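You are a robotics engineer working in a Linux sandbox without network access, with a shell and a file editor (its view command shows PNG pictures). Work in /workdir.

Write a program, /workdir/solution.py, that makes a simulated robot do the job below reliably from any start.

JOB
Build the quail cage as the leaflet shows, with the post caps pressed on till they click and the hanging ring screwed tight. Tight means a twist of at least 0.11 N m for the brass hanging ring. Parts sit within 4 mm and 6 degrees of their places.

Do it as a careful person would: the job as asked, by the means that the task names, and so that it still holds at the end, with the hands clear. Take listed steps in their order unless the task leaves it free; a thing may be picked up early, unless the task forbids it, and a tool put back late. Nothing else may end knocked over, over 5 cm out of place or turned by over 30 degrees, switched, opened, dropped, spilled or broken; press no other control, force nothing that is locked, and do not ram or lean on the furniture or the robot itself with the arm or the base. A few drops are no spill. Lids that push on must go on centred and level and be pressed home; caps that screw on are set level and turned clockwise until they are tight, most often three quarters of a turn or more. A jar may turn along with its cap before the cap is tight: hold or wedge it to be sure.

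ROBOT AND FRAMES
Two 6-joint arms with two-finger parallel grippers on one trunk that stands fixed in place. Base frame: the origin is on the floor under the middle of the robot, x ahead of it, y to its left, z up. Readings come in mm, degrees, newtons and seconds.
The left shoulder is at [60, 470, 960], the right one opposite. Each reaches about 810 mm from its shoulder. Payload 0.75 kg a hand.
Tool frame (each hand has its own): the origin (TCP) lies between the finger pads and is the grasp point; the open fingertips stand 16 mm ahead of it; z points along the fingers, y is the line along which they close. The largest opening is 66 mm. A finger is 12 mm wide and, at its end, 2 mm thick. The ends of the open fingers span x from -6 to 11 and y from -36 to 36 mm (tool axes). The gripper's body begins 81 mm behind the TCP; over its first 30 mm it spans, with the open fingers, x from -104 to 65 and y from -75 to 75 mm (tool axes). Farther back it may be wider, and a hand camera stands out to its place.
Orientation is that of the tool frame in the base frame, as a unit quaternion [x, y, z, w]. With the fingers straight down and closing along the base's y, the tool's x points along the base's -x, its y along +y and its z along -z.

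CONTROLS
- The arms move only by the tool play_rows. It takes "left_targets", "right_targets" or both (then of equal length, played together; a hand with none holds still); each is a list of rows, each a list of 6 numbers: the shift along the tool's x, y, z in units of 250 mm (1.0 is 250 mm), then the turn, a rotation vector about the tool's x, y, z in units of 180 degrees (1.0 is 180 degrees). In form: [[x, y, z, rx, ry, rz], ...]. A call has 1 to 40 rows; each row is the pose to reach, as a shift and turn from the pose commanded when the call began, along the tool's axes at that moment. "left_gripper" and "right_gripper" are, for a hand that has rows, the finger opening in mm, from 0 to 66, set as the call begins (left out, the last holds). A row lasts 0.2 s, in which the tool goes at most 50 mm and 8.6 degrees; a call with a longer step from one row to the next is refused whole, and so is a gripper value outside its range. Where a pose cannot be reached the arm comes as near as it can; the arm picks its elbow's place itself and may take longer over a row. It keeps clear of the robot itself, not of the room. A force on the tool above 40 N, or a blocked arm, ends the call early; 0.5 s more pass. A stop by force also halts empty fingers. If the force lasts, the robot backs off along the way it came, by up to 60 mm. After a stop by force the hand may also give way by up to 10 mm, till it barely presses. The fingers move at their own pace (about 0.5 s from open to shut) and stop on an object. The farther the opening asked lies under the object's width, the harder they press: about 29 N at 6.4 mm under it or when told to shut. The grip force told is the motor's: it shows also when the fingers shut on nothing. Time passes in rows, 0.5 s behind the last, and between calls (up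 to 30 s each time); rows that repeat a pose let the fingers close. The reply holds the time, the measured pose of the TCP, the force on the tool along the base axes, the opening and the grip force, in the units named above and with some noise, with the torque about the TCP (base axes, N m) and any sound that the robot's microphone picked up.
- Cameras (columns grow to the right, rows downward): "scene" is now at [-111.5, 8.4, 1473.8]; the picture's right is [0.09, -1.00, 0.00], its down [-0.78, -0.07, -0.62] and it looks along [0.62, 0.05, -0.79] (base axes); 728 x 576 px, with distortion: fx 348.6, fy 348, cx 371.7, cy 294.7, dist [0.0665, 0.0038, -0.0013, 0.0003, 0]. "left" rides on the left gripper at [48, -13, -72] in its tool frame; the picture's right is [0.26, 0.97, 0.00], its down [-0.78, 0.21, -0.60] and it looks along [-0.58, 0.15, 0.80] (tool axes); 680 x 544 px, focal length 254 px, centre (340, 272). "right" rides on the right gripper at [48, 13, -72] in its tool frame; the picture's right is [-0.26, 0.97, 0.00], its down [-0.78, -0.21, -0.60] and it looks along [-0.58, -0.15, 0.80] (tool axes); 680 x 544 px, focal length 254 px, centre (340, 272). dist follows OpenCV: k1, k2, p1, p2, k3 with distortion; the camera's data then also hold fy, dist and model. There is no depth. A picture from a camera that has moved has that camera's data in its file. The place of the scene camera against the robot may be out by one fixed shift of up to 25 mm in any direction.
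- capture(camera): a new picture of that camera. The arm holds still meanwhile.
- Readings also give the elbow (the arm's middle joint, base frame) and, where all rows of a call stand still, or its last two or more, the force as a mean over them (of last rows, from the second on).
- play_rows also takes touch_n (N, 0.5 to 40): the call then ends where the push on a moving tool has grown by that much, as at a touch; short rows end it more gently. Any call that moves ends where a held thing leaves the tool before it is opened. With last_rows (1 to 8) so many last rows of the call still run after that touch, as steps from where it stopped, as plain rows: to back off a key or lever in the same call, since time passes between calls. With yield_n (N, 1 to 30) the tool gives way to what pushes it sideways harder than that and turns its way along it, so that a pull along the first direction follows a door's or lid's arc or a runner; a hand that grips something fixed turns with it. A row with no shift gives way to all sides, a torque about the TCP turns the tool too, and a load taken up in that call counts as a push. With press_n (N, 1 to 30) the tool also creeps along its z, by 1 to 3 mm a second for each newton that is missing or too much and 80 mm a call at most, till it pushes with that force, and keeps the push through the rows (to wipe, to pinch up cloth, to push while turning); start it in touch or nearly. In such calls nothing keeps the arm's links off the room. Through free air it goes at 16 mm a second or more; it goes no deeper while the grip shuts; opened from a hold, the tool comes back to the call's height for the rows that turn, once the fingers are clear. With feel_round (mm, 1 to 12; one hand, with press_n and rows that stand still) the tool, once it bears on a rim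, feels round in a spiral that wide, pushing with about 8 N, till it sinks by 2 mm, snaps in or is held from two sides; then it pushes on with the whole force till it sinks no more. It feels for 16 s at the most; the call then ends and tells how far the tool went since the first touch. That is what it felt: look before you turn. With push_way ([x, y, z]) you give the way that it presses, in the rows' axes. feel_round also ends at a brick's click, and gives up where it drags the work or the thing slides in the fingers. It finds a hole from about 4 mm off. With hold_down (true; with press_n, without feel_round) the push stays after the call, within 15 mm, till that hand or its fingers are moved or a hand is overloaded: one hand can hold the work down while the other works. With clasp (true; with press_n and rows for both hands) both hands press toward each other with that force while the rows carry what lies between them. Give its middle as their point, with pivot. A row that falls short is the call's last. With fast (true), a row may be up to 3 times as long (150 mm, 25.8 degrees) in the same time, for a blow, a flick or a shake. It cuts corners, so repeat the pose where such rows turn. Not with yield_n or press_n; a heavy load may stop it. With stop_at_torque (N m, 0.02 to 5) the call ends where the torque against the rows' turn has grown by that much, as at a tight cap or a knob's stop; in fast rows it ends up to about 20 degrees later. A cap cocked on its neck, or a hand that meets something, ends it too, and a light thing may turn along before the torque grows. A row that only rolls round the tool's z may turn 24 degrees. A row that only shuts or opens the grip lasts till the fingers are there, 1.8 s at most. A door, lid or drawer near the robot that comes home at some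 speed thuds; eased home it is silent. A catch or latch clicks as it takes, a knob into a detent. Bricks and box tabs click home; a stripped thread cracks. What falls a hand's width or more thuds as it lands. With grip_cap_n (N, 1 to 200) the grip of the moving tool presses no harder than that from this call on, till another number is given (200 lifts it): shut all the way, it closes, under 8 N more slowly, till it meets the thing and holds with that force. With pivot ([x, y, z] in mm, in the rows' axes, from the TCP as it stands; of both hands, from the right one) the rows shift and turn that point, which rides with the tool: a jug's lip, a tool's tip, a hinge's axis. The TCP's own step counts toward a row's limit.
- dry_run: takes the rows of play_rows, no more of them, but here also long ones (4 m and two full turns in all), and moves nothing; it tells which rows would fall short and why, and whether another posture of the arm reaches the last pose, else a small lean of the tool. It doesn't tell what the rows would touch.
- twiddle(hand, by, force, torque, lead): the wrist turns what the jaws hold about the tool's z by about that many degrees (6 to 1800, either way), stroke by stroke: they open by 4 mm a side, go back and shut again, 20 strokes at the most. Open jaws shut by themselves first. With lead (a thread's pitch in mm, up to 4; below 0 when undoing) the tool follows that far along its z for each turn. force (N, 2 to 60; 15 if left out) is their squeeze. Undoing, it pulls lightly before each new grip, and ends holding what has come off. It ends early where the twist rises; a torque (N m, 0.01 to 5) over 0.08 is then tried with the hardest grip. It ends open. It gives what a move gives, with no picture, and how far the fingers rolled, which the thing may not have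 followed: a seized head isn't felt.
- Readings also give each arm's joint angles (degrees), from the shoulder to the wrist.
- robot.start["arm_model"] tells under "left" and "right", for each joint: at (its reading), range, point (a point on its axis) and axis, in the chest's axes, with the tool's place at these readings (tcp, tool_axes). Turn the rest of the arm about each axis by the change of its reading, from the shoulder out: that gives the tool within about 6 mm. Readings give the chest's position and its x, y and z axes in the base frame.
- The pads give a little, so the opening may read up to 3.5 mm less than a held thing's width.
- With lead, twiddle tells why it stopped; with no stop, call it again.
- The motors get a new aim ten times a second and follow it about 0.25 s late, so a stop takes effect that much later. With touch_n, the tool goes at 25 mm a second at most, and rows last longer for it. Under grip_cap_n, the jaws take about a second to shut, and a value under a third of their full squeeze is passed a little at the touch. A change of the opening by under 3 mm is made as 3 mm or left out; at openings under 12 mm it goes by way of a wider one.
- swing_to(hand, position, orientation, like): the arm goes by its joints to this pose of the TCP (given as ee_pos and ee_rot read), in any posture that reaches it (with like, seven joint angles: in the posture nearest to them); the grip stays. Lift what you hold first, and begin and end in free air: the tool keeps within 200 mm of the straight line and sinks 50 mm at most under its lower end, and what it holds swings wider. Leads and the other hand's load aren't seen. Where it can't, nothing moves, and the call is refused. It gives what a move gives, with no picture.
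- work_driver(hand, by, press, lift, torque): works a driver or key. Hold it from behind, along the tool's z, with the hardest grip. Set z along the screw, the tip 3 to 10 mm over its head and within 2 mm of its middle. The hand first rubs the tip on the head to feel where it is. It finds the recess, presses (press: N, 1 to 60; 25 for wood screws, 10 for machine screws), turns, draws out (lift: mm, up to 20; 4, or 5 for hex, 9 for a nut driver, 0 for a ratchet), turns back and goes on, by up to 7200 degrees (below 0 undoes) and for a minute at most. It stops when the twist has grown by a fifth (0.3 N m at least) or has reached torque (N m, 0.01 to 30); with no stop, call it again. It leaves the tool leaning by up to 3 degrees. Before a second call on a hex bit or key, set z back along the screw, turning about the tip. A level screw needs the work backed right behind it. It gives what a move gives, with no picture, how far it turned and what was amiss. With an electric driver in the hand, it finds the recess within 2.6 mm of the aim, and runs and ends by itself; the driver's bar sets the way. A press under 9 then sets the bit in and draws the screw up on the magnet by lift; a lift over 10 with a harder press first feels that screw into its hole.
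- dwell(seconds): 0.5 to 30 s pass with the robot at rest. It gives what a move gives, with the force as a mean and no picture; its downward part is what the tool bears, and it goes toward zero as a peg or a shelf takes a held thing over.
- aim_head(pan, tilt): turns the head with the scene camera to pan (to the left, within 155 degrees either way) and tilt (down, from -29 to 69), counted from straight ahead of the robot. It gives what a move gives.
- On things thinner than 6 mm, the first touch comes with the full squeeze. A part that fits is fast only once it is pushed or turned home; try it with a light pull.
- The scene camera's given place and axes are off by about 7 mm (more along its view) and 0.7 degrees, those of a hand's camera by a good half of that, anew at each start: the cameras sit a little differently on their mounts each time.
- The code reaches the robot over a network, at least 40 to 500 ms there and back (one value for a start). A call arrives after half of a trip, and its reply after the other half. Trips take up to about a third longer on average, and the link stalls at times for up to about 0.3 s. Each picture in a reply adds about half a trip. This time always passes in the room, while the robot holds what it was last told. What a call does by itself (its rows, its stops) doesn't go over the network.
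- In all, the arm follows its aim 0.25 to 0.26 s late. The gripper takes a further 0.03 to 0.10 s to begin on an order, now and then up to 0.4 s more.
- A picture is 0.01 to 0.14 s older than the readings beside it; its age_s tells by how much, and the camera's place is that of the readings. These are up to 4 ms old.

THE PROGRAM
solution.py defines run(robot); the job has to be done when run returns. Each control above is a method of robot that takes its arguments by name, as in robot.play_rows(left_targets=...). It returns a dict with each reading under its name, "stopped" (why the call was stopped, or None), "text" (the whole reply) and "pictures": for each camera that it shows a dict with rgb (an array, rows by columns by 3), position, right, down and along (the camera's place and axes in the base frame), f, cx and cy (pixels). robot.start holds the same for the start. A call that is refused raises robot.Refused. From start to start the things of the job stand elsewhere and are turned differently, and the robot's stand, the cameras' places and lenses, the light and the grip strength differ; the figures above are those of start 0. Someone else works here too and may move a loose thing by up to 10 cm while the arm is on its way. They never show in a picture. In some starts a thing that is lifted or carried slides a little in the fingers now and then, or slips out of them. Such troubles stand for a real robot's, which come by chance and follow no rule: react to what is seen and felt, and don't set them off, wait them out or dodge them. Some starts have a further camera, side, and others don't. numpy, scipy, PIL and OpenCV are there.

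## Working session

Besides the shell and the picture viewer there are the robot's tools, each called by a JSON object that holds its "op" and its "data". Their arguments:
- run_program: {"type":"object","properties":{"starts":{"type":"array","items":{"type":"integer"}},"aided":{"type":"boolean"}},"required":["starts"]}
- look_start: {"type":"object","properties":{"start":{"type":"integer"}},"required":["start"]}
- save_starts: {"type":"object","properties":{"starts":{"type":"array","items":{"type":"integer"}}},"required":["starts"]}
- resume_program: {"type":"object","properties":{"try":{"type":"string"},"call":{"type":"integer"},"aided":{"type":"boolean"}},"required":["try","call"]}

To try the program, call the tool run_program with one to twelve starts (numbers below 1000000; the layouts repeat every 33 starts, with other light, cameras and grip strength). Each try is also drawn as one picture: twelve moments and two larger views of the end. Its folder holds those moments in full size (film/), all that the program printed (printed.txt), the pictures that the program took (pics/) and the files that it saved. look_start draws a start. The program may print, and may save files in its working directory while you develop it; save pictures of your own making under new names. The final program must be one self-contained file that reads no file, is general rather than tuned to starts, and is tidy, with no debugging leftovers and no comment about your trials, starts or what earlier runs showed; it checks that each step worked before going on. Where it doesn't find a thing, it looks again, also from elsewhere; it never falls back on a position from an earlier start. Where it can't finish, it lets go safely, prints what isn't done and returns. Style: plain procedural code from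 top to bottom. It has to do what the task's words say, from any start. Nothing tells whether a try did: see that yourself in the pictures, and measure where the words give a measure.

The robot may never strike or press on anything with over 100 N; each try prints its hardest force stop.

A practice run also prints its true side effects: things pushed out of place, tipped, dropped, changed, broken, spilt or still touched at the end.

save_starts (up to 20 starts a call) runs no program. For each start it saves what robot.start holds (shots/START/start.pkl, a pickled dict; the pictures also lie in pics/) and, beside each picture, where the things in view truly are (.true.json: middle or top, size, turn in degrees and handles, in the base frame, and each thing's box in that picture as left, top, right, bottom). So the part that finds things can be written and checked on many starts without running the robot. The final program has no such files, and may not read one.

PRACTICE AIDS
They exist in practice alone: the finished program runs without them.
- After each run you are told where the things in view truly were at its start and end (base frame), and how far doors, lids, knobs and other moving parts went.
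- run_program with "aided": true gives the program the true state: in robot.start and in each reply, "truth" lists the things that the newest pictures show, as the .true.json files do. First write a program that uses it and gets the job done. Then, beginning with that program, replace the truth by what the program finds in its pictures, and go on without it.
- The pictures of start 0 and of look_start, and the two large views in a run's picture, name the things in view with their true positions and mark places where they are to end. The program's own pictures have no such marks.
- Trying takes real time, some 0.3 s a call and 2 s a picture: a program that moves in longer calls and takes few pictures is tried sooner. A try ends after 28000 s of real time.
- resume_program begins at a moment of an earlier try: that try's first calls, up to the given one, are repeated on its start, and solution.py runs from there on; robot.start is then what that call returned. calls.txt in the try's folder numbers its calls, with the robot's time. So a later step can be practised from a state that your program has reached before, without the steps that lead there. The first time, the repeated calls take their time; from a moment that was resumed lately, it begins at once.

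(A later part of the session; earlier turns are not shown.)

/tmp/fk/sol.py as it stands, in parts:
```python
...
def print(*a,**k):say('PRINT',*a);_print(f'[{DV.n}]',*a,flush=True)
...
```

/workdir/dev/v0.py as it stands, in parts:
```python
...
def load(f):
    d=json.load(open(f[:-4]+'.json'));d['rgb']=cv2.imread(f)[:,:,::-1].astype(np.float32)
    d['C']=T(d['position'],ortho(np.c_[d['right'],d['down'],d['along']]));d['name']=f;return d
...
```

{"op": "run_program", "data": {"starts": [67,73,92,81,69,70,76,68,83,84,85,86], "aided": true}}

```text
start 67: the program ran to its end; ended at 2252 s after 1545 calls; force stops 0; side effects: none; picture: runs/024_start67/film.png
truly, at the start (base frame, mm): cage floor middle [585.0, -25.0, 748.0], turned 90.0 degrees; yellow seed cup middle [334.0, 18.0, 749.0], turned -21.0 degrees; blue grit cup middle [431.0, 8.0, 749.0], turned 43.0 degrees; white sand dish middle [326.0, -189.0, 749.0], turned -24.0 degrees; grooved corner post middle [445.0, -240.0, 828.0], turned -90.0 degrees; grooved corner post middle [510.0, -240.0, 828.0], turned -90.0 degrees; grooved corner post middle [575.0, -240.0, 828.0], turned -90.0 degrees; grooved corner post middle [640.0, -240.0, 828.0], turned -90.0 degrees; red feeding gate middle [410.0, 200.0, 762.0], turned -90.0 degrees; teal cage door middle [470.0, 200.0, 785.0], turned -90.0 degrees; barred wall panel middle [530.0, 200.0, 808.0], turned -90.0 degrees; barred wall panel middle [590.0, 200.0, 808.0], turned -90.0 degrees; barred wall panel middle [650.0, 200.0, 808.0], turned -90.0 degrees; domed cage roof middle [550.0, -472.0, 775.0], turned 76.0 degrees; brass post cap middle [413.0, -160.0, 744.0], turned 33.0 degrees; brass post cap middle [371.0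, -373.0, 744.0], turned -67.0 degrees
truly, at the end (base frame, mm): cage floor middle [377.0, 1.0, 748.0], turned 179.0 degrees; yellow seed cup middle [414.0, 40.0, 765.0], turned 9.0 degrees; blue grit cup middle [341.0, 41.0, 765.0], turned 116.0 degrees; white sand dish middle [377.0, -32.0, 765.0], turned -9.0 degrees; grooved corner post middle [463.0, 85.0, 839.0], turned -91.0 degrees; grooved corner post middle [292.0, 93.0, 839.0], turned -1.0 degrees; grooved corner post middle [461.0, -91.0, 839.0], turned -91.0 degrees; grooved corner post middle [291.0, -90.0, 839.0], turned -91.0 degrees; red feeding gate middle [498.0, 394.0, 756.0], turned -60.0 degrees; teal cage door middle [470.0, 200.0, 785.0], turned -90.0 degrees; barred wall panel middle [377.0, -90.0, 833.0], turned 0.0 degrees; barred wall panel middle [293.0, 3.0, 841.0], turned -92.0 degrees; barred wall panel middle [462.0, -2.0, 832.0], turned -91.0 degrees; domed cage roof middle [550.0, -472.0, 775.0], turned 76.0 degrees; brass post cap middle [607.0, 406.0, 744.0], turned 114.0 degrees; brass post cap middle [371.0, -373.0, 744.0], turned -67.0 degrees
[294] Trying again: the floor does not come to the building place
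[850] Trying again: the gate does not go into its place
[974] Trying again: the gate does not go into its place
[1097] Trying again: the gate does not go into its place
[1219] Trying again: the gate does not go into its place
[1353] Trying again: the gate does not go into its place
[1487] STOPPED AS the gate does not go into its place
[1545] FINISHED

start 73: the program ran to its end; ended at 2310 s after 1379 calls; force stops 8, the hardest at 41 N; side effects: none; picture: runs/024_start73/film.png
truly, at the start (base frame, mm): cage floor middle [613.0, 96.0, 748.0], turned 109.0 degrees; yellow seed cup middle [355.0, 68.0, 749.0], turned 24.0 degrees; blue grit cup middle [377.0, 490.0, 749.0], turned 118.0 degrees; white sand dish middle [348.0, -128.0, 749.0], turned -36.0 degrees; grooved corner post middle [445.0, -90.0, 828.0], turned -90.0 degrees; grooved corner post middle [510.0, -90.0, 828.0], turned -90.0 degrees; grooved corner post middle [575.0, -90.0, 828.0], turned -90.0 degrees; grooved corner post middle [640.0, -90.0, 828.0], turned -90.0 degrees; red feeding gate middle [410.0, 350.0, 762.0], turned -90.0 degrees; teal cage door middle [470.0, 350.0, 785.0], turned -90.0 degrees; barred wall panel middle [530.0, 350.0, 808.0], turned -90.0 degrees; barred wall panel middle [590.0, 350.0, 808.0], turned -90.0 degrees; barred wall panel middle [650.0, 350.0, 808.0], turned -90.0 degrees; domed cage roof middle [715.0, -297.0, 775.0], turned 107.0 degrees; brass post cap middle [408.0, 143.0, 744.0], turned -9.0 degrees; brass post cap middle [556.0, -219.0, 744.0], turned -58.0 degrees
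truly, at the end (base frame, mm): cage floor middle [384.0, 97.0, 748.0], turned 89.0 degrees; white sand dish middle [351.0, 99.0, 765.0], turned 54.0 degrees; grooved corner post middle [301.0, 184.0, 838.0], turned -1.0 degrees; grooved corner post middle [297.0, 14.0, 839.0], turned -92.0 degrees; barred wall panel middle [299.0, 99.0, 832.0], turned -91.0 degrees; barred wall panel middle [385.0, 182.0, 832.0], turned -1.0 degrees; domed cage roof middle [383.0, 98.0, 945.0], turned 89.0 degrees; brass post cap middle [471.0, 180.0, 929.0], turned 138.0 degrees; brass post cap middle [467.0, 10.0, 929.0], turned -78.0 degrees; brass post cap middle [297.0, 14.0, 929.0], turned -137.0 degrees; brass post cap middle [301.0, 184.0, 929.0], turned -41.0 degrees; brass hanging ring middle [418.0, -62.0, 752.0], turned 21.0 degrees
[415] Trying again: the left arm was stopped: stopped in row 4 (left hand): the force on the tool passed its limit at 40 N (the readings are from after the stop); the commanded pose is now the measured one
[431] Trying again: the left arm was stopped: stopped in row 4 (left hand): the force on the tool passed its limit at 40 N (the readings are from after the stop); the commanded pose is now the measured one
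[521] Trying again: the left arm was stopped: stopped in row 4 (left hand): the force on the tool passed its limit at 40 N (the readings are from after the stop); the commanded pose is now the measured one
[537] Trying again: the left arm was stopped: stopped in row 4 (left hand): the force on the tool passed its limit at 40 N (the readings are from after the stop); the commanded pose is now the measured one
[555] Trying again: the left arm was stopped: stopped in row 5 (left hand): the force on the tool passed its limit at 40 N (the readings are from after the stop); the commanded pose is now the measured one
[570] Trying again: the left arm was stopped: stopped in row 4 (left hand): the force on the tool passed its limit at 40 N (the readings are from after the stop); the commanded pose is now the measured one
[587] Trying again: the left arm was stopped: stopped in row 4 (left hand): the force on the tool passed its limit at 40 N (the readings are from after the stop); the commanded pose is now the measured one
[659] Trying again: the fingers missed the gate
[672] Trying again: the left arm was stopped: stopped in row 5 (left hand): the force on the tool passed its limit at 41 N (the readings are from after the stop); the commanded pose is now the measured one
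[686] Trying again: the gate has slipped out
[802] Trying again: the right hand does not get at the roof
[986] Trying again: the cap 2 is not where it was
[1201] Trying again: the fingers missed the ring on its stud
[1213] Trying again: the fingers missed the ring
[1343] Trying again: the fingers missed the ring on its stud
[1353] Trying again: the fingers missed the ring
[1368] Trying again: the ring is not where it was
[1376] STOPPED AS the ring is not where it was
[1379] FINISHED

start 92: the program ran to its end; ended at 2097 s after 1210 calls; force stops 3, the hardest at 40 N; side effects: none; picture: runs/024_start92/film.png
truly, at the start (base frame, mm): cage floor middle [537.0, 64.0, 748.0], turned -10.0 degrees; yellow seed cup middle [350.0, -9.0, 749.0], turned 80.0 degrees; blue grit cup middle [665.0, 231.0, 749.0], turned 126.0 degrees; white sand dish middle [310.0, 245.0, 749.0], turned -5.0 degrees; grooved corner post middle [395.0, -90.0, 828.0], turned -90.0 degrees; grooved corner post middle [460.0, -90.0, 828.0], turned -90.0 degrees; grooved corner post middle [525.0, -90.0, 828.0], turned -90.0 degrees; grooved corner post middle [590.0, -90.0, 828.0], turned -90.0 degrees; red feeding gate middle [360.0, 350.0, 762.0], turned -90.0 degrees; teal cage door middle [420.0, 350.0, 785.0], turned -90.0 degrees; barred wall panel middle [480.0, 350.0, 808.0], turned -90.0 degrees; barred wall panel middle [540.0, 350.0, 808.0], turned -90.0 degrees; barred wall panel middle [600.0, 350.0, 808.0], turned -90.0 degrees; domed cage roof middle [587.0, -317.0, 775.0], turned -127.0 degrees; brass post cap middle [352.0, 161.0, 744.0], turned -149.0 degrees; brass post cap middle [270.0, -204.0, 744.0], turned -122.0 degrees
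truly, at the end (base frame, mm): cage floor middle [339.0, 91.0, 748.0], turned 2.0 degrees; yellow seed cup middle [303.0, 51.0, 765.0], turned 81.0 degrees; blue grit cup middle [376.0, 53.0, 765.0], turned 112.0 degrees; white sand dish middle [338.0, 124.0, 765.0], turned -21.0 degrees; grooved corner post middle [251.0, 173.0, 839.0], turned 2.0 degrees; grooved corner post middle [256.0, 3.0, 839.0], turned -89.0 degrees; barred wall panel middle [254.0, 87.0, 832.0], turned -88.0 degrees; barred wall panel middle [424.0, 93.0, 832.0], turned -88.0 degrees; domed cage roof middle [339.0, 91.0, 945.0], turned 2.0 degrees; brass post cap middle [421.0, 179.0, 929.0], turned 44.0 degrees; brass post cap middle [427.0, 8.0, 929.0], turned -91.0 degrees; brass post cap middle [250.0, 173.0, 929.0], turned -118.0 degrees; brass post cap middle [340.0, -308.0, 744.0], turned 133.0 degrees; brass hanging ring middle [560.0, 572.0, 742.0], turned -149.0 degrees
[804] Trying again: the fingers missed the cap 0
[840] Trying again: not found: cap 0
[871] Trying again: not found: cap 0
[1000] Trying again: the cap 1 does not go into its place
[1009] Trying again: the cap 0 is not where it was
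[1049] Trying again: not found: cap 0
[1086] Trying again: not found: cap 0
[1123] Trying again: not found: cap 0
[1159] Trying again: not found: cap 0
[1194] STOPPED AS not found: cap 0
[1210] FINISHED

start 81: the program ran to its end; ended at 1978 s after 1086 calls; force stops 0; side effects: none; picture: runs/024_start81/film.png
truly, at the start (base frame, mm): cage floor middle [547.0, 87.0, 748.0], turned 141.0 degrees; yellow seed cup middle [307.0, 393.0, 749.0], turned 26.0 degrees; blue grit cup middle [507.0, 514.0, 749.0], turned -157.0 degrees; white sand dish middle [340.0, 153.0, 749.0], turned 7.0 degrees; grooved corner post middle [395.0, -90.0, 828.0], turned -90.0 degrees; grooved corner post middle [460.0, -90.0, 828.0], turned -90.0 degrees; grooved corner post middle [525.0, -90.0, 828.0], turned -90.0 degrees; grooved corner post middle [590.0, -90.0, 828.0], turned -90.0 degrees; red feeding gate middle [360.0, 350.0, 762.0], turned -90.0 degrees; teal cage door middle [420.0, 350.0, 785.0], turned -90.0 degrees; barred wall panel middle [480.0, 350.0, 808.0], turned -90.0 degrees; barred wall panel middle [540.0, 350.0, 808.0], turned -90.0 degrees; barred wall panel middle [600.0, 350.0, 808.0], turned -90.0 degrees; domed cage roof middle [542.0, -323.0, 775.0], turned 92.0 degrees; brass post cap middle [358.0, -299.0, 744.0], turned -122.0 degrees; brass post cap middle [651.0, -168.0, 744.0], turned -168.0 degrees
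truly, at the end (base frame, mm): cage floor middle [338.0, 93.0, 748.0], turned -179.0 degrees; yellow seed cup middle [373.0, 133.0, 765.0], turned -3.0 degrees; blue grit cup middle [302.0, 133.0, 765.0], turned 152.0 degrees; white sand dish middle [338.0, 60.0, 765.0], turned 5.0 degrees; grooved corner post middle [422.0, 179.0, 839.0], turned -90.0 degrees; grooved corner post middle [252.0, 177.0, 839.0], turned 1.0 degrees; grooved corner post middle [424.0, 9.0, 839.0], turned 0.0 degrees; grooved corner post middle [254.0, 7.0, 839.0], turned -89.0 degrees; red feeding gate middle [337.0, 178.0, 786.0], turned -179.0 degrees; teal cage door middle [338.0, 178.0, 855.0], turned -179.0 degrees; barred wall panel middle [423.0, 94.0, 832.0], turned -89.0 degrees; barred wall panel middle [338.0, 8.0, 833.0], turned -180.0 degrees; barred wall panel middle [253.0, 93.0, 832.0], turned -90.0 degrees; domed cage roof middle [337.0, 94.0, 945.0], turned -179.0 degrees; brass post cap middle [424.0, 9.0, 929.0], turned -75.0 degrees; brass post cap middle [254.0, 7.0, 929.0], turned 150.0 degrees
[776] Trying again: the right hand does not get at the cap 3
[861] Trying again: no grasp brings the cap 3 to its place
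[1086] FINISHED

start 69: the program ran to its end; ended at 1735 s after 1014 calls; force stops 0; side effects: none; picture: runs/024_start69/film.png
truly, at the start (base frame, mm): cage floor middle [515.0, 16.0, 748.0], turned -82.0 degrees; yellow seed cup middle [292.0, -135.0, 749.0], turned 46.0 degrees; blue grit cup middle [336.0, 111.0, 749.0], turned -127.0 degrees; white sand dish middle [342.0, -261.0, 749.0], turned -26.0 degrees; grooved corner post middle [395.0, -190.0, 828.0], turned -90.0 degrees; grooved corner post middle [460.0, -190.0, 828.0], turned -90.0 degrees; grooved corner post middle [525.0, -190.0, 828.0], turned -90.0 degrees; grooved corner post middle [590.0, -190.0, 828.0], turned -90.0 degrees; red feeding gate middle [360.0, 250.0, 762.0], turned -90.0 degrees; teal cage door middle [420.0, 250.0, 785.0], turned -90.0 degrees; barred wall panel middle [480.0, 250.0, 808.0], turned -90.0 degrees; barred wall panel middle [540.0, 250.0, 808.0], turned -90.0 degrees; barred wall panel middle [600.0, 250.0, 808.0], turned -90.0 degrees; domed cage roof middle [627.0, -439.0, 775.0], turned 48.0 degrees; brass post cap middle [442.0, -515.0, 744.0], turned 164.0 degrees; brass post cap middle [308.0, -57.0, 744.0], turned -90.0 degrees
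truly, at the end (base frame, mm): cage floor middle [344.0, 49.0, 748.0], turned -90.0 degrees; yellow seed cup middle [302.0, 84.0, 765.0], turned 152.0 degrees; blue grit cup middle [305.0, 12.0, 765.0], turned -159.0 degrees; grooved corner post middle [259.0, 134.0, 839.0], turned 0.0 degrees; grooved corner post middle [259.0, -36.0, 839.0], turned -90.0 degrees; red feeding gate middle [259.0, 49.0, 786.0], turned 90.0 degrees; teal cage door middle [259.0, 49.0, 855.0], turned 90.0 degrees; domed cage roof middle [344.0, 49.0, 945.0], turned 91.0 degrees; brass post cap middle [259.0, -36.0, 929.0], turned -31.0 degrees; brass post cap middle [428.0, 135.0, 929.0], turned 60.0 degrees; brass post cap middle [259.0, 134.0, 929.0], turned -123.0 degrees; brass post cap middle [429.0, -36.0, 929.0], turned -91.0 degrees; brass hanging ring middle [344.0, 49.0, 1000.0], turned -24.0 degrees
[189] Trying again: the yellow is not where it was
[1014] FINISHED

start 70: the program ran to its end; ended at 1635 s after 928 calls; force stops 0; side effects: none; picture: runs/024_start70/film.png
truly, at the start (base frame, mm): cage floor middle [507.0, 117.0, 748.0], turned 9.0 degrees; yellow seed cup middle [425.0, -190.0, 749.0], turned 155.0 degrees; blue grit cup middle [318.0, 161.0, 749.0], turned -50.0 degrees; white sand dish middle [297.0, -76.0, 749.0], turned 43.0 degrees; grooved corner post middle [395.0, -90.0, 828.0], turned -90.0 degrees; grooved corner post middle [460.0, -90.0, 828.0], turned -90.0 degrees; grooved corner post middle [525.0, -90.0, 828.0], turned -90.0 degrees; grooved corner post middle [590.0, -90.0, 828.0], turned -90.0 degrees; red feeding gate middle [360.0, 350.0, 762.0], turned -90.0 degrees; teal cage door middle [420.0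, 350.0, 785.0], turned -90.0 degrees; barred wall panel middle [480.0, 350.0, 808.0], turned -90.0 degrees; barred wall panel middle [540.0, 350.0, 808.0], turned -90.0 degrees; barred wall panel middle [600.0, 350.0, 808.0], turned -90.0 degrees; domed cage roof middle [635.0, -318.0, 775.0], turned 161.0 degrees; brass post cap middle [233.0, 44.0, 744.0], turned -5.0 degrees; brass post cap middle [298.0, 84.0, 744.0], turned 80.0 degrees
truly, at the end (base frame, mm): cage floor middle [341.0, 97.0, 748.0], turned -1.0 degrees; yellow seed cup middle [303.0, 58.0, 765.0], turned 109.0 degrees; white sand dish middle [342.0, 131.0, 765.0], turned 102.0 degrees; grooved corner post middle [258.0, 184.0, 839.0], turned -1.0 degrees; grooved corner post middle [254.0, 14.0, 839.0], turned -92.0 degrees; barred wall panel middle [256.0, 100.0, 832.0], turned -91.0 degrees; barred wall panel middle [343.0, 182.0, 832.0], turned 179.0 degrees; domed cage roof middle [341.0, 97.0, 945.0], turned 180.0 degrees; brass post cap middle [428.0, 181.0, 929.0], turned 74.0 degrees; brass post cap middle [254.0, 14.0, 929.0], turned 165.0 degrees; brass post cap middle [258.0, 184.0, 929.0], turned -134.0 degrees; brass post cap middle [424.0, 11.0, 929.0], turned -57.0 degrees; brass hanging ring middle [341.0, 97.0, 1000.0], turned 62.0 degrees
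[928] FINISHED

start 76: the program ran to its end; ended at 1919 s after 1136 calls; force stops 5, the hardest at 40 N; side effects: none; picture: runs/024_start76/film.png
truly, at the start (base frame, mm): cage floor middle [598.0, 154.0, 748.0], turned -21.0 degrees; yellow seed cup middle [371.0, 215.0, 749.0], turned 89.0 degrees; blue grit cup middle [369.0, 25.0, 749.0], turned 157.0 degrees; white sand dish middle [307.0, 119.0, 749.0], turned -29.0 degrees; grooved corner post middle [445.0, -40.0, 828.0], turned -90.0 degrees; grooved corner post middle [510.0, -40.0, 828.0], turned -90.0 degrees; grooved corner post middle [575.0, -40.0, 828.0], turned -90.0 degrees; grooved corner post middle [640.0, -40.0, 828.0], turned -90.0 degrees; red feeding gate middle [410.0, 400.0, 762.0], turned -90.0 degrees; teal cage door middle [470.0, 400.0, 785.0], turned -90.0 degrees; barred wall panel middle [530.0, 400.0, 808.0], turned -90.0 degrees; barred wall panel middle [590.0, 400.0, 808.0], turned -90.0 degrees; barred wall panel middle [650.0, 400.0, 808.0], turned -90.0 degrees; domed cage roof middle [714.0, -214.0, 775.0], turned -50.0 degrees; brass post cap middle [402.0, -117.0, 744.0], turned -69.0 degrees; brass post cap middle [456.0, -203.0, 744.0], turned -82.0 degrees
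truly, at the end (base frame, mm): cage floor middle [389.0, 106.0, 748.0], turned -1.0 degrees; yellow seed cup middle [353.0, 67.0, 765.0], turned 73.0 degrees; white sand dish middle [389.0, 141.0, 765.0], turned -40.0 degrees; grooved corner post middle [304.0, 193.0, 839.0], turned -1.0 degrees; grooved corner post middle [302.0, 22.0, 839.0], turned -91.0 degrees; barred wall panel middle [303.0, 108.0, 832.0], turned -91.0 degrees; barred wall panel middle [390.0, 192.0, 832.0], turned 179.0 degrees; domed cage roof middle [388.0, 107.0, 945.0], turned -1.0 degrees; brass post cap middle [302.0, 22.0, 929.0], turned -107.0 degrees; brass post cap middle [304.0, 193.0, 929.0], turned -132.0 degrees; brass post cap middle [475.0, 191.0, 929.0], turned 59.0 degrees; brass post cap middle [473.0, 20.0, 929.0], turned -93.0 degrees; brass hanging ring middle [388.0, 107.0, 1000.0], turned 91.0 degrees
[176] Trying again: the blue is not where it was
[429] Trying again: the left arm was stopped: stopped in row 5 (left hand): the force on the tool passed its limit at 40 N (the readings are from after the stop); the commanded pose is now the measured one
[443] Trying again: the left arm was stopped: stopped in row 5 (left hand): the force on the tool passed its limit at 40 N (the readings are from after the stop); the commanded pose is now the measured one
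[498] Trying again: the left arm was stopped: stopped in row 5 (left hand): the force on the tool passed its limit at 40 N (the readings are from after the stop); the commanded pose is now the measured one
[513] Trying again: the left arm was stopped: stopped in row 5 (left hand): the force on the tool passed its limit at 40 N (the readings are from after the stop); the commanded pose is now the measured one
[528] Trying again: the left arm was stopped: stopped in row 5 (left hand): the force on the tool passed its limit at 40 N (the readings are from after the stop); the commanded pose is now the measured one
[587] Trying again: the fingers missed the gate
[605] Trying again: the left arm does not reach far enough
[1136] FINISHED

start 68: the program ran to its end; ended at 1767 s after 1123 calls; force stops 0; side effects: none; picture: runs/024_start68/film.png
truly, at the start (base frame, mm): cage floor middle [562.0, 17.0, 748.0], turned 88.0 degrees; yellow seed cup middle [388.0, 95.0, 749.0], turned -115.0 degrees; blue grit cup middle [307.0, -64.0, 749.0], turned -83.0 degrees; white sand dish middle [377.0, 7.0, 749.0], turned 174.0 degrees; grooved corner post middle [395.0, -190.0, 828.0], turned -90.0 degrees; grooved corner post middle [460.0, -190.0, 828.0], turned -90.0 degrees; grooved corner post middle [525.0, -190.0, 828.0], turned -90.0 degrees; grooved corner post middle [590.0, -190.0, 828.0], turned -90.0 degrees; red feeding gate middle [360.0, 250.0, 762.0], turned -90.0 degrees; teal cage door middle [420.0, 250.0, 785.0], turned -90.0 degrees; barred wall panel middle [480.0, 250.0, 808.0], turned -90.0 degrees; barred wall panel middle [540.0, 250.0, 808.0], turned -90.0 degrees; barred wall panel middle [600.0, 250.0, 808.0], turned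 -90.0 degrees; domed cage roof middle [519.0, -356.0, 775.0], turned 171.0 degrees; brass post cap middle [496.0, -126.0, 744.0], turned -37.0 degrees; brass post cap middle [347.0, -126.0, 744.0], turned 32.0 degrees
truly, at the end (base frame, mm): cage floor middle [343.0, 48.0, 748.0], turned -179.0 degrees; blue grit cup middle [306.0, 88.0, 765.0], turned -155.0 degrees; white sand dish middle [343.0, 14.0, 765.0], turned -170.0 degrees; grooved corner post middle [257.0, 132.0, 839.0], turned 1.0 degrees; grooved corner post middle [259.0, -38.0, 839.0], turned -89.0 degrees; barred wall panel middle [257.0, 47.0, 832.0], turned -89.0 degrees; domed cage roof middle [342.0, 49.0, 945.0], turned -89.0 degrees; brass post cap middle [429.0, -36.0, 929.0], turned -118.0 degrees; brass post cap middle [427.0, 134.0, 929.0], turned 44.0 degrees; brass post cap middle [257.0, 132.0, 929.0], turned -146.0 degrees; brass post cap middle [259.0, -38.0, 929.0], turned -59.0 degrees; brass hanging ring middle [342.0, 49.0, 1000.0], turned -104.0 degrees
[1123] FINISHED

start 83: the program ran to its end; ended at 1723 s after 1052 calls; force stops 0; side effects: none; picture: runs/024_start83/film.png
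truly, at the start (base frame, mm): cage floor middle [550.0, 97.0, 748.0], turned 148.0 degrees; yellow seed cup middle [343.0, 221.0, 749.0], turned 22.0 degrees; blue grit cup middle [370.0, 497.0, 749.0], turned -82.0 degrees; white sand dish middle [328.0, 56.0, 749.0], turned 94.0 degrees; grooved corner post middle [395.0, -90.0, 828.0], turned -90.0 degrees; grooved corner post middle [460.0, -90.0, 828.0], turned -90.0 degrees; grooved corner post middle [525.0, -90.0, 828.0], turned -90.0 degrees; grooved corner post middle [590.0, -90.0, 828.0], turned -90.0 degrees; red feeding gate middle [360.0, 350.0, 762.0], turned -90.0 degrees; teal cage door middle [420.0, 350.0, 785.0], turned -90.0 degrees; barred wall panel middle [480.0, 350.0, 808.0], turned -90.0 degrees; barred wall panel middle [540.0, 350.0, 808.0], turned -90.0 degrees; barred wall panel middle [600.0, 350.0, 808.0], turned -90.0 degrees; domed cage roof middle [473.0, -324.0, 775.0], turned 167.0 degrees; brass post cap middle [492.0, -161.0, 744.0], turned 135.0 degrees; brass post cap middle [346.0, -142.0, 744.0], turned 68.0 degrees
truly, at the end (base frame, mm): cage floor middle [344.0, 97.0, 748.0], turned 179.0 degrees; yellow seed cup middle [380.0, 138.0, 765.0], turned 17.0 degrees; blue grit cup middle [308.0, 139.0, 765.0], turned -144.0 degrees; white sand dish middle [343.0, 65.0, 765.0], turned 94.0 degrees; grooved corner post middle [431.0, 181.0, 838.0], turned -91.0 degrees; grooved corner post middle [261.0, 184.0, 839.0], turned -1.0 degrees; grooved corner post middle [428.0, 11.0, 839.0], turned -1.0 degrees; grooved corner post middle [258.0, 14.0, 839.0], turned -91.0 degrees; red feeding gate middle [346.0, 183.0, 786.0], turned 179.0 degrees; teal cage door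 middle [346.0, 183.0, 855.0], turned 179.0 degrees; barred wall panel middle [430.0, 96.0, 832.0], turned -91.0 degrees; barred wall panel middle [344.0, 12.0, 832.0], turned 179.0 degrees; barred wall panel middle [259.0, 99.0, 832.0], turned -91.0 degrees; domed cage roof middle [345.0, 98.0, 945.0], turned -90.0 degrees; brass post cap middle [261.0, 184.0, 929.0], turned -151.0 degrees; brass post cap middle [430.0, 181.0, 929.0], turned 65.0 degrees
[202] Trying again: the left arm was stopped: stopped in row 1 (left hand): the held thing left the tool; the commanded pose is now the measured one
[209] Trying again: the yellow is not where it was
[683] Trying again: the cap 2 is not where it was
[1052] FINISHED

start 84: the program ran to its end; ended at 2152 s after 1054 calls; force stops 0; side effects: none; picture: runs/024_start84/film.png
truly, at the start (base frame, mm): cage floor middle [554.0, 0.0, 748.0], turned 29.0 degrees; yellow seed cup middle [307.0, 200.0, 749.0], turned -148.0 degrees; blue grit cup middle [292.0, 129.0, 749.0], turned -10.0 degrees; white sand dish middle [334.0, -38.0, 749.0], turned -96.0 degrees; grooved corner post middle [395.0, -190.0, 828.0], turned -90.0 degrees; grooved corner post middle [460.0, -190.0, 828.0], turned -90.0 degrees; grooved corner post middle [525.0, -190.0, 828.0], turned -90.0 degrees; grooved corner post middle [590.0, -190.0, 828.0], turned -90.0 degrees; red feeding gate middle [360.0, 250.0, 762.0], turned -90.0 degrees; teal cage door middle [420.0, 250.0, 785.0], turned -90.0 degrees; barred wall panel middle [480.0, 250.0, 808.0], turned -90.0 degrees; barred wall panel middle [540.0, 250.0, 808.0], turned -90.0 degrees; barred wall panel middle [600.0, 250.0, 808.0], turned -90.0 degrees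; domed cage roof middle [597.0, -380.0, 775.0], turned -164.0 degrees; brass post cap middle [290.0, -240.0, 744.0], turned 98.0 degrees; brass post cap middle [437.0, -402.0, 744.0], turned -113.0 degrees
truly, at the end (base frame, mm): cage floor middle [343.0, 45.0, 748.0], turned -92.0 degrees; yellow seed cup middle [305.0, 83.0, 765.0], turned -167.0 degrees; blue grit cup middle [301.0, 11.0, 765.0], turned -10.0 degrees; grooved corner post middle [261.0, 133.0, 838.0], turned -2.0 degrees; grooved corner post middle [425.0, -43.0, 838.0], turned -92.0 degrees; grooved corner post middle [255.0, -37.0, 838.0], turned -92.0 degrees; red feeding gate middle [258.0, 48.0, 786.0], turned 88.0 degrees; teal cage door middle [258.0, 49.0, 855.0], turned 88.0 degrees; domed cage roof middle [343.0, 45.0, 945.0], turned -92.0 degrees; brass post cap middle [261.0, 134.0, 929.0], turned -135.0 degrees; brass post cap middle [255.0, -37.0, 929.0], turned -45.0 degrees; brass post cap middle [431.0, 127.0, 929.0], turned 137.0 degrees; brass post cap middle [425.0, -43.0, 929.0], turned -75.0 degrees; brass hanging ring middle [343.0, 45.0, 1000.0], turned -119.0 degrees
[1054] FINISHED

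start 85: the program ran to its end; ended at 1730 s after 1018 calls; force stops 0; side effects: qafas eye on the floor; picture: runs/024_start85/film.png
truly, at the start (base frame, mm): cage floor middle [535.0, 48.0, 748.0], turned 36.0 degrees; yellow seed cup middle [309.0, 115.0, 749.0], turned -117.0 degrees; blue grit cup middle [280.0, 193.0, 749.0], turned -27.0 degrees; white sand dish middle [295.0, -44.0, 749.0], turned -38.0 degrees; grooved corner post middle [395.0, -140.0, 828.0], turned -90.0 degrees; grooved corner post middle [460.0, -140.0, 828.0], turned -90.0 degrees; grooved corner post middle [525.0, -140.0, 828.0], turned -90.0 degrees; grooved corner post middle [590.0, -140.0, 828.0], turned -90.0 degrees; red feeding gate middle [360.0, 300.0, 762.0], turned -90.0 degrees; teal cage door middle [420.0, 300.0, 785.0], turned -90.0 degrees; barred wall panel middle [480.0, 300.0, 808.0], turned -90.0 degrees; barred wall panel middle [540.0, 300.0, 808.0], turned -90.0 degrees; barred wall panel middle [600.0, 300.0, 808.0], turned -90.0 degrees; domed cage roof middle [575.0, -378.0, 775.0], turned 93.0 degrees; brass post cap middle [408.0, -269.0, 744.0], turned 9.0 degrees; brass post cap middle [277.0, -254.0, 744.0], turned 47.0 degrees
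truly, at the end (base frame, mm): cage floor middle [339.0, 83.0, 748.0], turned 1.0 degrees; yellow seed cup middle [303.0, 43.0, 765.0], turned -109.0 degrees; white sand dish middle [337.0, 118.0, 765.0], turned 35.0 degrees; grooved corner post middle [253.0, 168.0, 839.0], turned 1.0 degrees; grooved corner post middle [425.0, 0.0, 839.0], turned 0.0 degrees; grooved corner post middle [256.0, -2.0, 839.0], turned -89.0 degrees; red feeding gate middle [340.0, -1.0, 786.0], turned 1.0 degrees; teal cage door middle [340.0, -1.0, 855.0], turned -180.0 degrees; barred wall panel middle [254.0, 83.0, 832.0], turned -89.0 degrees; barred wall panel middle [338.0, 169.0, 832.0], turned -179.0 degrees; domed cage roof middle [339.0, 83.0, 945.0], turned 91.0 degrees; brass post cap middle [256.0, -2.0, 929.0], turned -75.0 degrees; brass post cap middle [423.0, 170.0, 929.0], turned 45.0 degrees; brass post cap middle [253.0, 168.0, 929.0], turned -134.0 degrees; brass post cap middle [425.0, 0.0, 929.0], turned -75.0 degrees
[32] Trying again: the right arm was stopped: stopped in row 7 (right hand): the held thing left the tool; the commanded pose is now the measured one
[225] Trying again: the yellow is not where it was
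[875] Trying again: the left arm was stopped: stopped in row 4 (left hand): the held thing left the tool; the commanded pose is now the measured one
[906] Trying again: not found: ring
[932] Trying again: not found: ring
[957] Trying again: not found: ring
[985] Trying again: not found: ring
[1015] STOPPED AS not found: ring
[1018] FINISHED

start 86: the program ran to its end; ended at 820 s after 543 calls; force stops 6, the hardest at 40 N; side effects: none; picture: runs/024_start86/film.png
truly, at the start (base frame, mm): cage floor middle [602.0, 113.0, 748.0], turned 179.0 degrees; yellow seed cup middle [360.0, 126.0, 749.0], turned -93.0 degrees; blue grit cup middle [321.0, 325.0, 749.0], turned -93.0 degrees; white sand dish middle [362.0, -37.0, 749.0], turned 77.0 degrees; grooved corner post middle [445.0, -40.0, 828.0], turned -90.0 degrees; grooved corner post middle [510.0, -40.0, 828.0], turned -90.0 degrees; grooved corner post middle [575.0, -40.0, 828.0], turned -90.0 degrees; grooved corner post middle [640.0, -40.0, 828.0], turned -90.0 degrees; red feeding gate middle [410.0, 400.0, 762.0], turned -90.0 degrees; teal cage door middle [470.0, 400.0, 785.0], turned -90.0 degrees; barred wall panel middle [530.0, 400.0, 808.0], turned -90.0 degrees; barred wall panel middle [590.0, 400.0, 808.0], turned -90.0 degrees; barred wall panel middle [650.0, 400.0, 808.0], turned -90.0 degrees; domed cage roof middle [623.0, -260.0, 775.0], turned 11.0 degrees; brass post cap middle [352.0, -390.0, 744.0], turned 83.0 degrees; brass post cap middle [397.0, 59.0, 744.0], turned -160.0 degrees
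truly, at the end (base frame, mm): cage floor middle [389.0, 111.0, 748.0], turned -179.0 degrees; yellow seed cup middle [424.0, 152.0, 765.0], turned -93.0 degrees; blue grit cup middle [352.0, 151.0, 765.0], turned -106.0 degrees; white sand dish middle [391.0, 77.0, 765.0], turned 106.0 degrees; grooved corner post middle [473.0, 198.0, 839.0], turned -89.0 degrees; grooved corner post middle [303.0, 195.0, 839.0], turned 2.0 degrees; grooved corner post middle [476.0, 28.0, 839.0], turned -89.0 degrees; grooved corner post middle [306.0, 25.0, 839.0], turned -88.0 degrees; red feeding gate middle [410.0, 400.0, 762.0], turned -90.0 degrees; teal cage door middle [470.0, 400.0, 785.0], turned -90.0 degrees; barred wall panel middle [474.0, 113.0, 832.0], turned -89.0 degrees; barred wall panel middle [391.0, 26.0, 832.0], turned -179.0 degrees; barred wall panel middle [650.0, 401.0, 808.0], turned -90.0 degrees; domed cage roof middle [623.0, -260.0, 775.0], turned 11.0 degrees; brass post cap middle [352.0, -390.0, 744.0], turned 83.0 degrees; brass post cap middle [534.0, 660.0, 744.0], turned -16.0 degrees
[461] Trying again: the left arm was stopped: stopped in row 4 (left hand): the force on the tool passed its limit at 40 N (the readings are from after the stop); the commanded pose is now the measured one
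[476] Trying again: the left arm was stopped: stopped in row 5 (left hand): the force on the tool passed its limit at 40 N (the readings are from after the stop); the commanded pose is now the measured one
[490] Trying again: the left arm was stopped: stopped in row 5 (left hand): the force on the tool passed its limit at 40 N (the readings are from after the stop); the commanded pose is now the measured one
[505] Trying again: the left arm was stopped: stopped in row 5 (left hand): the force on the tool passed its limit at 40 N (the readings are from after the stop); the commanded pose is now the measured one
[520] Trying again: the left arm was stopped: stopped in row 5 (left hand): the force on the tool passed its limit at 40 N (the readings are from after the stop); the commanded pose is now the measured one
[534] STOPPED AS the left arm was stopped: stopped in row 5 (left hand): the force on the tool passed its limit at 40 N (the readings are from after the stop); the commanded pose is now the measured one
[543] FINISHED
```

```bash
cd /workdir && cat dev/lg.py | head -30; python3 dev/lg.py 024_start86 445 478 m p | cut -c1-190
```

```text
import sys,re,glob,numpy as np
run,a,b=sys.argv[1],int(sys.argv[2]),int(sys.argv[3]);mv='m' in sys.argv[4:];out=[]
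for l in open(glob.glob(f'/workdir/runs/{run}')[0]+'/log.txt'):
    m=re.match(r'\[(\d+) \d+s\] *(.*)',l)
    if not m or not a<=int(m[1])<=b:continue
    t=re.sub(r' +',' ',m[2]).replace('[ ','[').replace(' ]',']')
    if re.match(r'[lr] \[',t) and not mv or t.startswith(('anchor','plan')) and 'p' not in sys.argv[4:] and not mv:continue
    if t.startswith('fingers') and not mv and not t.startswith('fingers 0'):continue
    if t.startswith('est-true'):
        E=[(n,np.array(list(map(float,v.split()))),tt) for n,v,tt in re.findall(r'(\w+(?: \d)?)\[(.*?)\](t\S+)',t[9:])];f=[e for e in E if e[0]=='floor']
        out[-1]+=' |'+(f' F{f[0][1][:2]}' if f else '')+''.join(f' {n}{(v-(f[0][1] if f else 0)).round(1)}{tt}' for k,(n,v,tt) in enumerate(E) if n!='floor' and(k==len(E)-1 or abs(v-(f[0][1] if f else 0)).max()>2.5));out[-1]=re.sub(r' +',' ',out[-1]);continue
    if t.startswith('look'):t=re.sub(r'racks=\d+ ','',t[5:]).replace('post','p').replace('floor','f').replace('wall','w')
    if t.startswith('CK'):t=t.split(' wall ')[0] if 'place wall' not in t else t
    out.append(m[1]+' '+t[:230])
print('\n'.join(out))
446 anchor left [0.01 0.29 -0.03 0.1 0.03 0.]
448 rl dish=77 blue=60 yellow=81 p0=70 p2=71 p3=69 f=54 w1=82 | F[-3.7 -6.2] wall 1[-1.5 -0.1 1.4]t0/0.2
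448 sits wall 1 True [0.7 1.2]
448 CK place_wall right
448 plan wall 2 ('left', 1.79, 'tilt', 10, 'w', 6, array([0., 0., 133.]), 'drop', 0)
451 l w2=90 | wall 2[-2.3 -7.7 0.5]t0/0.1
453 l w2=97 | wall 2[-2.3 -6.6 0.5]t0/0.1
460 fingers 0 3.4 27.0
461 STOPPED play_rows stopped in row 4 (left hand): the force on the tool passed its limit at 40 N (the readings are from after the stop); the commanded pose is now the measured one
461 PRINT Trying again: the left arm was stopped: stopped in row 4 (left hand): the force on the tool passed its limit at 40 N (the readings are from after the stop); the commanded pose is n
462 fingers 19 19.2 0.0
464 anchor left [-0.03 0.23 0.11 -0.01 -0. 0.]
465 l w2=95 | wall 2[-2.6 -6.3 -0.2]t0/0.2
466 fingers 33.2 33.3 0.1
466 plan wall 2 ('left', 1.85, 'tilt', 0, 'w', 6, array([0., 0., 133.]), 'drop', 0)
469 l w2=81 w 2:[1.7 -0.2 -0.1 -0.2 0. 0.3] | wall 2[-0.9 -6.3 -0.3]t0/0.3
471 l w2=83 | wall 2[-1.2 -6.2 -0.4]t0/0.5
475 fingers 0 4.2 26.7
476 STOPPED play_rows stopped in row 5 (left hand): the force on the tool passed its limit at 40 N (the readings are from after the stop); the commanded pose is now the measured one
476 PRINT Trying again: the left arm was stopped: stopped in row 5 (left hand): the force on the tool passed its limit at 40 N (the readings are from after the stop); the commanded pose is n
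477 fingers 19 19.4 0.1
```

```bash
cd /workdir && ls runs/024_start86 | grep -v "^o_\|^st_\|^ck_"; sed -n 458,464p runs/024_start86/calls.txt | cut -c1-600; sed -n 80,140p dev/hook.py | cut -c1-260
```

```text
calls.txt
film
film.png
log.pkl
log.txt
pics
printed.txt
solution.py
458 693.1 s play_rows
459 694.2 s play_rows
460 695.5 s play_rows
461 696.8 s play_rows
462 698.1 s play_rows
463 700.1 s play_rows
464 701.1 s swing_to
wrap_('hand_over',lambda r,b,n,*a:say('presser',n,r[0],int(np.degrees(np.arccos(-r[1].pose[2,2]))+.5)))
wrap_('pegs_fit',lambda r,b:say('pegs_fit',r,*[f'{W.post_at[c][-1]}{lean_at(c)[:2].round(1)}' for c in range(4)]))
wrap_('stroke',lambda r,b,h,s,*a:say('stroke',a,'%.0f'%r[0],r[1],'tips over knob %.1f'%(carry(where(h),[0,0,16])[2]-s[2,3])))
wrap_('grip_anew',None,lambda h:say('GRIP ANEW',W.arm[h].held))
wrap_('roll_to',lambda r,b,h,*a,**k:say('  roll',a,k,r,'q5 %.0f'%W.arm[h].q[5],off6(where(h),b)[:3],W.reply[h+'_wrist_torque'],W.reply[h+'_force']),lambda h,*a,**k:where(h))
wrap_('sits',lambda r,b,j:j.mates and not holder(j.name) and misfit(j)[0]<60 and say('  sits',j.name,r,np.round(misfit(j),1)))
wrap_('go_on',lambda r,b,*a:say('  go_on %.1f'%r))
wrap_('lower',lambda r,b,*a:say('  lowered to %.1f'%r))
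wrap_('attempt',None,lambda f,*a:ck(f.__name__+' '+' '.join(str(getattr(x,'name',x)) for x in a)))
def run(robot):
    _dog(DOG);robot=Proxy(robot)
    try:
        if RESUME:
            DV.n,st=pickle.load(open(RESUME,'rb'));vars(W).update(st);W.robot=robot;W.shapes=make_shapes();W.grasps=make_grasps();W.reply=robot.start
            for k,v in dict(rests={},fastened=[],capped=[],shares={},pics=[],rank=0,clicks=0,failed={}).items():vars(W).setdefault(k,v)
            for a in W.arm.values():vars(a).setdefault('home',None);vars(a).setdefault('job',None)
            if 'floor' not in W.placed:W.post_at={};W.site=building_place()
        dev_run(robot)
        print('FINISHED')
    except Exception as e:say(traceback.format_exc());print("END",repr(e))
    finally:
        pickle.dump(DV.log,open('log.pkl','wb'));ck('end')
```

```bash
cd /workdir && cat > /tmp/t4.py <<'EOF'
import pickle,glob,re,numpy as np
np.set_printoptions(precision=1,suppress=True,linewidth=200)
for run,a,b in (('024_start86',448,479),('024_start76',418,462),('024_start73',408,450)):
    print(run)
    L=pickle.load(open(f'/workdir/runs/{run}/log.pkl','rb'))
    for n,h,(q0,a0),q,aim,way,free,held,want,F,T in L:
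        if a<=n<=b and h=='left':print(n,q0,'->',q,'lag',q-aim,held,F)
EOF
python3 /tmp/t4.py | cut -c1-200 | head -70
```

```text
024_start86
449 [  60.8   33.8   67.3  -20.4   71.4 -109.3] -> [  3.8  51.1  38.8   7.5  84.9 -82.8] lag [ 0.1  0.8  0.1 -0.3  0.1 -0.3] None [-25.3, 0.8, -2.8]
452 [  3.7  50.6  39.7   7.5  84.4 -82.9] -> [  4.4  51.7  41.1   7.5  81.6 -82.6] lag [-0.1  0.4 -0.1 -0.3  0.1 -0.1] None [0.5, 0.5, 4.0]
454 [  4.4  51.2  42.1   7.5  81.1 -82.7] -> [  4.4  52.2  41.4   7.7  80.9 -82.9] lag [-0.1  0.3  0.1 -0.1  0.2  0.1] None [4.0, 0.9, 4.0]
455 [  4.4  52.2  41.4   7.7  80.9 -82.9] -> [  4.4  52.6  41.6   7.7  80.8 -82.9] lag [-0.1  0.7 -0.1  0.1  0.1  0.1] None [-10.0, 0.7, 0.9]
456 [  4.4  52.6  41.6   7.7  80.8 -82.9] -> [  4.8  53.7  42.4   7.4  79.1 -82.9] lag [-0.   0.8 -0.1 -0.2  0.3  0.1] None [7.6, 0.1, 3.9]
457 [  4.8  53.7  42.4   7.4  79.1 -82.9] -> [  4.8  52.9  43.3   7.6  78.3 -83.1] lag [ 0.2  2.6  0.8 -0.3 -0.3 -0.1] None [27.4, -2.8, -1.7]
458 [  4.8  52.9  43.3   7.6  78.3 -83.1] -> [  4.7  52.9  43.3   7.8  78.4 -83.2] lag [ 0.1  0.1  1.1 -0.1 -0.5 -0.2] None [-8.9, -0.2, 1.1]
459 [  4.7  52.9  43.3   7.8  78.4 -83.2] -> [  4.6  53.3  43.    7.6  78.9 -83. ] lag [ 0.1  0.2  1.1  0.  -0.3 -0.1] None [-24.2, 1.5, -1.9]
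463 [  4.6  53.3  43.1   7.5  79.3 -82.2] -> [  3.7  49.9  38.7   7.5  86.  -82.3] lag [-0.   2.1 -0.1  0.   0.4 -0.4] None [-2.1, -0.6, -6.4]
468 [  3.7  50.2  38.9   7.3  86.1 -82.3] -> [  7.2  52.   36.5  -2.7  87.  101.5] lag [-0.2  0.9 -0.1  0.2  0.4 -0.3] None [-23.5, 4.2, -4.3]
470 [  7.1  52.3  35.9  -2.7  87.3 101.4] -> [  7.3  53.2  36.9  -2.5  84.9 101.6] lag [-0.2  0.9 -1.  -0.1  1.  -0.4] None [5.2, -0.2, 4.3]
472 [  7.2  53.5  36.8  -2.5  84.9 101.5] -> [  7.3  53.2  37.8  -2.1  83.7 101.7] lag [-0.1  2.8 -0.8  0.1  0.8 -0.4] None [24.2, -3.2, 2.0]
473 [  7.3  53.2  37.8  -2.1  83.7 101.7] -> [  7.1  53.1  38.6  -2.3  83.1 101.8] lag [ 0.1  0.5 -0.3  0.1  0.3 -0.3] None [5.8, -1.2, 5.5]
474 [  7.1  53.1  38.6  -2.3  83.1 101.8] -> [  7.1  54.   40.   -2.4  80.8 102. ] lag [-0.2  0.2  0.3  0.1 -0.  -0.1] None [4.3, 0.2, 5.0]
478 [  7.2  54.   40.1  -2.4  82.1 101.8] -> [  7.3  50.6  36.   -2.4  88.6 101.8] lag [-0.1  1.5  1.  -0.  -0.2  0. ] None [-0.7, -0.2, -5.9]
024_start76
418 [ 55.   18.7  90.4   3.9  71.3 -32.3] -> [ 5.1 51.2 38.   3.5 84.3 97.3] lag [ 0.1  0.9  0.1  0.   0.  -0.3] None [-11.1, 1.1, -0.3]
421 [ 5.2 51.5 37.6  3.6 84.4 97.4] -> [ 5.1 51.6 40.4  3.7 81.7 97.8] lag [ 0.1  1.2 -0.4 -0.1  0.4 -0.2] None [7.0, -1.0, 3.8]
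423 [ 5.1 51.9 40.   3.7 81.9 97.9] -> [ 5.  52.1 40.7  4.  81.1 97.9] lag [ 0.1  0.8 -0.7 -0.1  0.7 -0.1] None [2.9, -0.2, 4.0]
424 [ 5.  52.1 40.7  4.  81.1 97.9] -> [ 5.1 51.9 41.8  4.1 80.4 97.9] lag [-0.1  3.   0.1 -0.   0.1 -0.1] None [26.2, -1.5, -0.6]
425 [ 5.1 51.9 41.8  4.1 80.4 97.9] -> [ 5.1 52.8 42.8  4.4 78.6 97.9] lag [-0.1  0.5  0.4  0.3  0.1 -0.1] None [-12.4, 1.7, 1.2]
426 [ 5.1 52.8 42.8  4.4 78.6 97.9] -> [ 5.2 53.2 42.   4.3 79.1 97.9] lag [-0.1  0.8  0.2  0.3  0.3 -0.1] None [-23.1, 2.0, -1.4]
427 [ 5.2 53.2 42.   4.3 79.1 97.9] -> [ 5.1 53.1 41.9  4.  79.  97.9] lag [ 0.1  3.1 -0.1  0.2  0.4 -0.1] None [16.5, -1.2, -2.3]
431 [ 5.1 52.4 43.1  4.3 79.5 98. ] -> [ 5.  49.1 38.2  4.1 86.3 98.1] lag [-0.   1.9 -0.1  0.   0.3  0.1] None [1.2, -0.5, -5.9]
436 [ 5.1 49.6 38.2  4.1 86.4 98.1] -> [  1.5  51.   38.7  14.3  84.8 -86.3] lag [ 0.1  0.7  0.1 -0.3  0.2  0.4] None [-14.3, 0.7, -1.2]
438 [  1.4  51.3  38.   14.3  85.2 -86.2] -> [  2.   52.6  40.   14.4  82.  -86.8] lag [-0.1  0.6 -0.1  0.2  0.5 -0.1] None [-1.2, 1.1, 3.9]
440 [  2.   52.8  39.5  14.4  82.2 -86.7] -> [  2.4  52.4  41.3  13.9  80.3 -86.4] lag [ 0.   3.1 -0.2 -0.1  0.4 -0.1] None [25.8, -0.4, -0.4]
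441 [  2.4  52.4  41.3  13.9  80.3 -86.4] -> [  2.5  53.5  42.3  14.1  78.4 -86.4] lag [-0.   0.5 -0.  -0.4  0.4  0.2] None [-0.8, 0.5, 4.0]
445 [  2.4  52.9  43.4  14.5  79.  -85.6] -> [  1.6  48.9  39.7  14.5  85.  -85.6] lag [ 0.1  1.4  0.7  0.1 -0.3 -0.4] None [-0.9, -0.5, -6.2]
450 [  1.6  49.2  40.2  14.4  85.  -85.6] -> [ 5.6 39.6 58.9  4.3 81.  97.5] lag [-0.1  2.7  0.1  0.1  0.  -0.4] None [19.9, -1.2, 0.7]
452 [ 5.7 39.7 58.6  4.3 81.1 97.6] -> [ 5.6 40.4 60.9  4.7 78.4 98.4] lag [ 0.2  0.4 -0.2  0.1  0.5 -0.1] None [1.8, -1.4, 3.6]
454 [ 5.6 40.6 60.7  4.7 78.5 98.5] -> [ 5.5 40.8 61.7  4.7 77.2 98.4] lag [ 0.2  0.4 -0.1  0.1  0.2  0.2] None [2.4, -1.6, 3.0]
455 [ 5.5 40.8 61.7  4.7 77.2 98.4] -> [ 5.5 41.8 63.   4.7 75.  98.3] lag [ 0.1  0.3 -0.1  0.2  0.3  0.1] None [1.1, 0.3, 4.3]
457 [ 5.4 41.9 63.   4.7 75.  98.3] -> [ 5.4 39.7 58.6  4.7 81.9 98.1] lag [ 0.   2.8  0.8  0.3 -0.2 -0.1] wall 1 [0.3, -0.6, -6.6]
460 [ 5.5 39.8 58.3  4.6 82.  98.3] -> [38.  13.4 71.1  4.6 95.2 40.7] lag [-0.2  2.2  0.1  0.   0.2 -0.2] wall 1 [11.8, -8.3, 5.5]
024_start73
409 [ 4.5 53.1 41.1 19.6 79.7 91.5] -> [ 4.9 53.8 40.3 19.5 79.9 92. ] lag [-0.2  0.7  0.  -0.2  0.3 -0. ] None [-25.4, 2.2, -1.2]
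410 [ 4.9 53.8 40.3 19.5 79.9 92. ] -> [ 5.1 53.8 40.5 19.5 79.8 91.9] lag [-0.1  3.5 -0.6 -0.5  0.6  0.4] None [15.9, -2.2, -2.6]
411 [ 5.1 53.8 40.5 19.5 79.8 91.9] -> [ 5.5 54.7 41.4 19.7 77.7 91.5] lag [-0.1  0.4 -0.4 -0.4  0.4  0.1] None [4.3, -0.1, 3.1]
412 [ 5.5 54.7 41.4 19.7 77.7 91.5] -> [ 5.5 55.  41.5 20.1 78.  91.2] lag [-0.1  0.6 -0.3 -0.  -0.1 -0.2] None [0.9, -0.3, 2.3]
413 [ 5.5 55.  41.5 20.1 78.  91.2] -> [ 5.4 54.8 41.1 19.7 78.2 91.9] lag [ 0.1  3.4  0.1 -0.1  0.7  0.1] None [6.0, -1.0, -4.5]
417 [ 5.5 53.6 43.  19.7 77.9 92.3] -> [ 4.  49.7 39.7 19.7 84.3 92.3] lag [ 0.2  2.3 -0.5  0.1  0.7 -0.4] None [-0.6, -0.4, -6.4]
422 [ 4.  50.  40.  19.5 84.3 92.3] -> [  8.4  53.2  34.5   8.8  86.3 -81.6] lag [-0.1  0.6  0.4 -0.1  0.1  0.3] None [-17.6, 1.8, -1.7]
425 [  8.5  52.4  36.1   8.7  85.4 -81.9] -> [  9.   54.7  36.3   9.   83.3 -81.8] lag [ 0.   0.7 -0.3 -0.4  0.5  0.1] None [-15.4, 2.2, 0.4]
427 [  9.1  53.8  38.    8.8  82.4 -81.9] -> [  8.7  54.8  36.8   9.4  82.1 -82.3] lag [ 0.1  0.7 -0.3 -0.3  0.7  0.2] None [-12.8, 1.3, 0.7]
428 [  8.7  54.8  36.8   9.4  82.1 -82.3] -> [  8.7  54.8  36.8   9.4  82.  -82.3] lag [ 0.1  3.4 -0.9 -0.3  0.8  0.2] None [8.4, -1.0, -3.8]
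429 [  8.7  54.8  36.8   9.4  82.  -82.3] -> [  8.9  55.3  39.2   9.4  79.  -82.4] lag [-0.1  0.1  0.5 -0.3 -0.2  0.1] None [4.9, -0.6, 4.5]
433 [  8.9  55.2  39.6   9.6  79.6 -81. ] -> [  8.2  50.5  37.3   9.6  85.1 -81.1] lag [ 0.1  1.4  1.  -0.  -0.4 -0.5] None [-1.0, -0.6, -6.0]
437 [  8.2  50.8  37.5   9.7  85.1 -81. ] -> [ 13.2  43.   52.9   0.1  85.5 -76. ] lag [-0.2  3.  -0.1  0.1 -0.  -0.3] None [22.6, -4.7, -0.4]
440 [ 13.4  42.3  54.   -0.   85.  -75.9] -> [ 13.2  44.   55.1  -0.3  82.3 -75.8] lag [ 0.1  0.6 -0.5  0.1  0.6 -0.1] None [3.6, -1.2, 4.5]
442 [ 13.3  43.6  55.8  -0.4  81.9 -75.7] -> [ 13.2  44.1  56.1  -0.3  81.1 -76.2] lag [ 0.2  0.4 -0.2 -0.3  0.3  0.2] None [4.5, -2.6, 5.5]
443 [ 13.2  44.1  56.1  -0.3  81.1 -76.2] -> [ 13.1  44.8  57.8  -0.3  78.7 -76.3] lag [ 0.1  0.2 -0.  -0.3  0.2  0.1] None [2.8, -1.0, 4.9]
445 [ 13.1  44.8  57.8  -0.1  78.6 -76.4] -> [ 13.1  42.5  53.7  -0.1  85.  -76.5] lag [ 0.1  2.7  1.5 -0.1 -0.8 -0.1] wall 1 [0.1, -0.3, -7.7]
448 [ 13.2  42.   54.7  -0.2  84.5 -76.4] -> [ 57.3  17.7  65.   -0.5  98.4 -33.6] lag [-0.   0.3 -0.2 -0.2  0.4  0. ] wall 1 [1.9, -2.9, 4.3]
```

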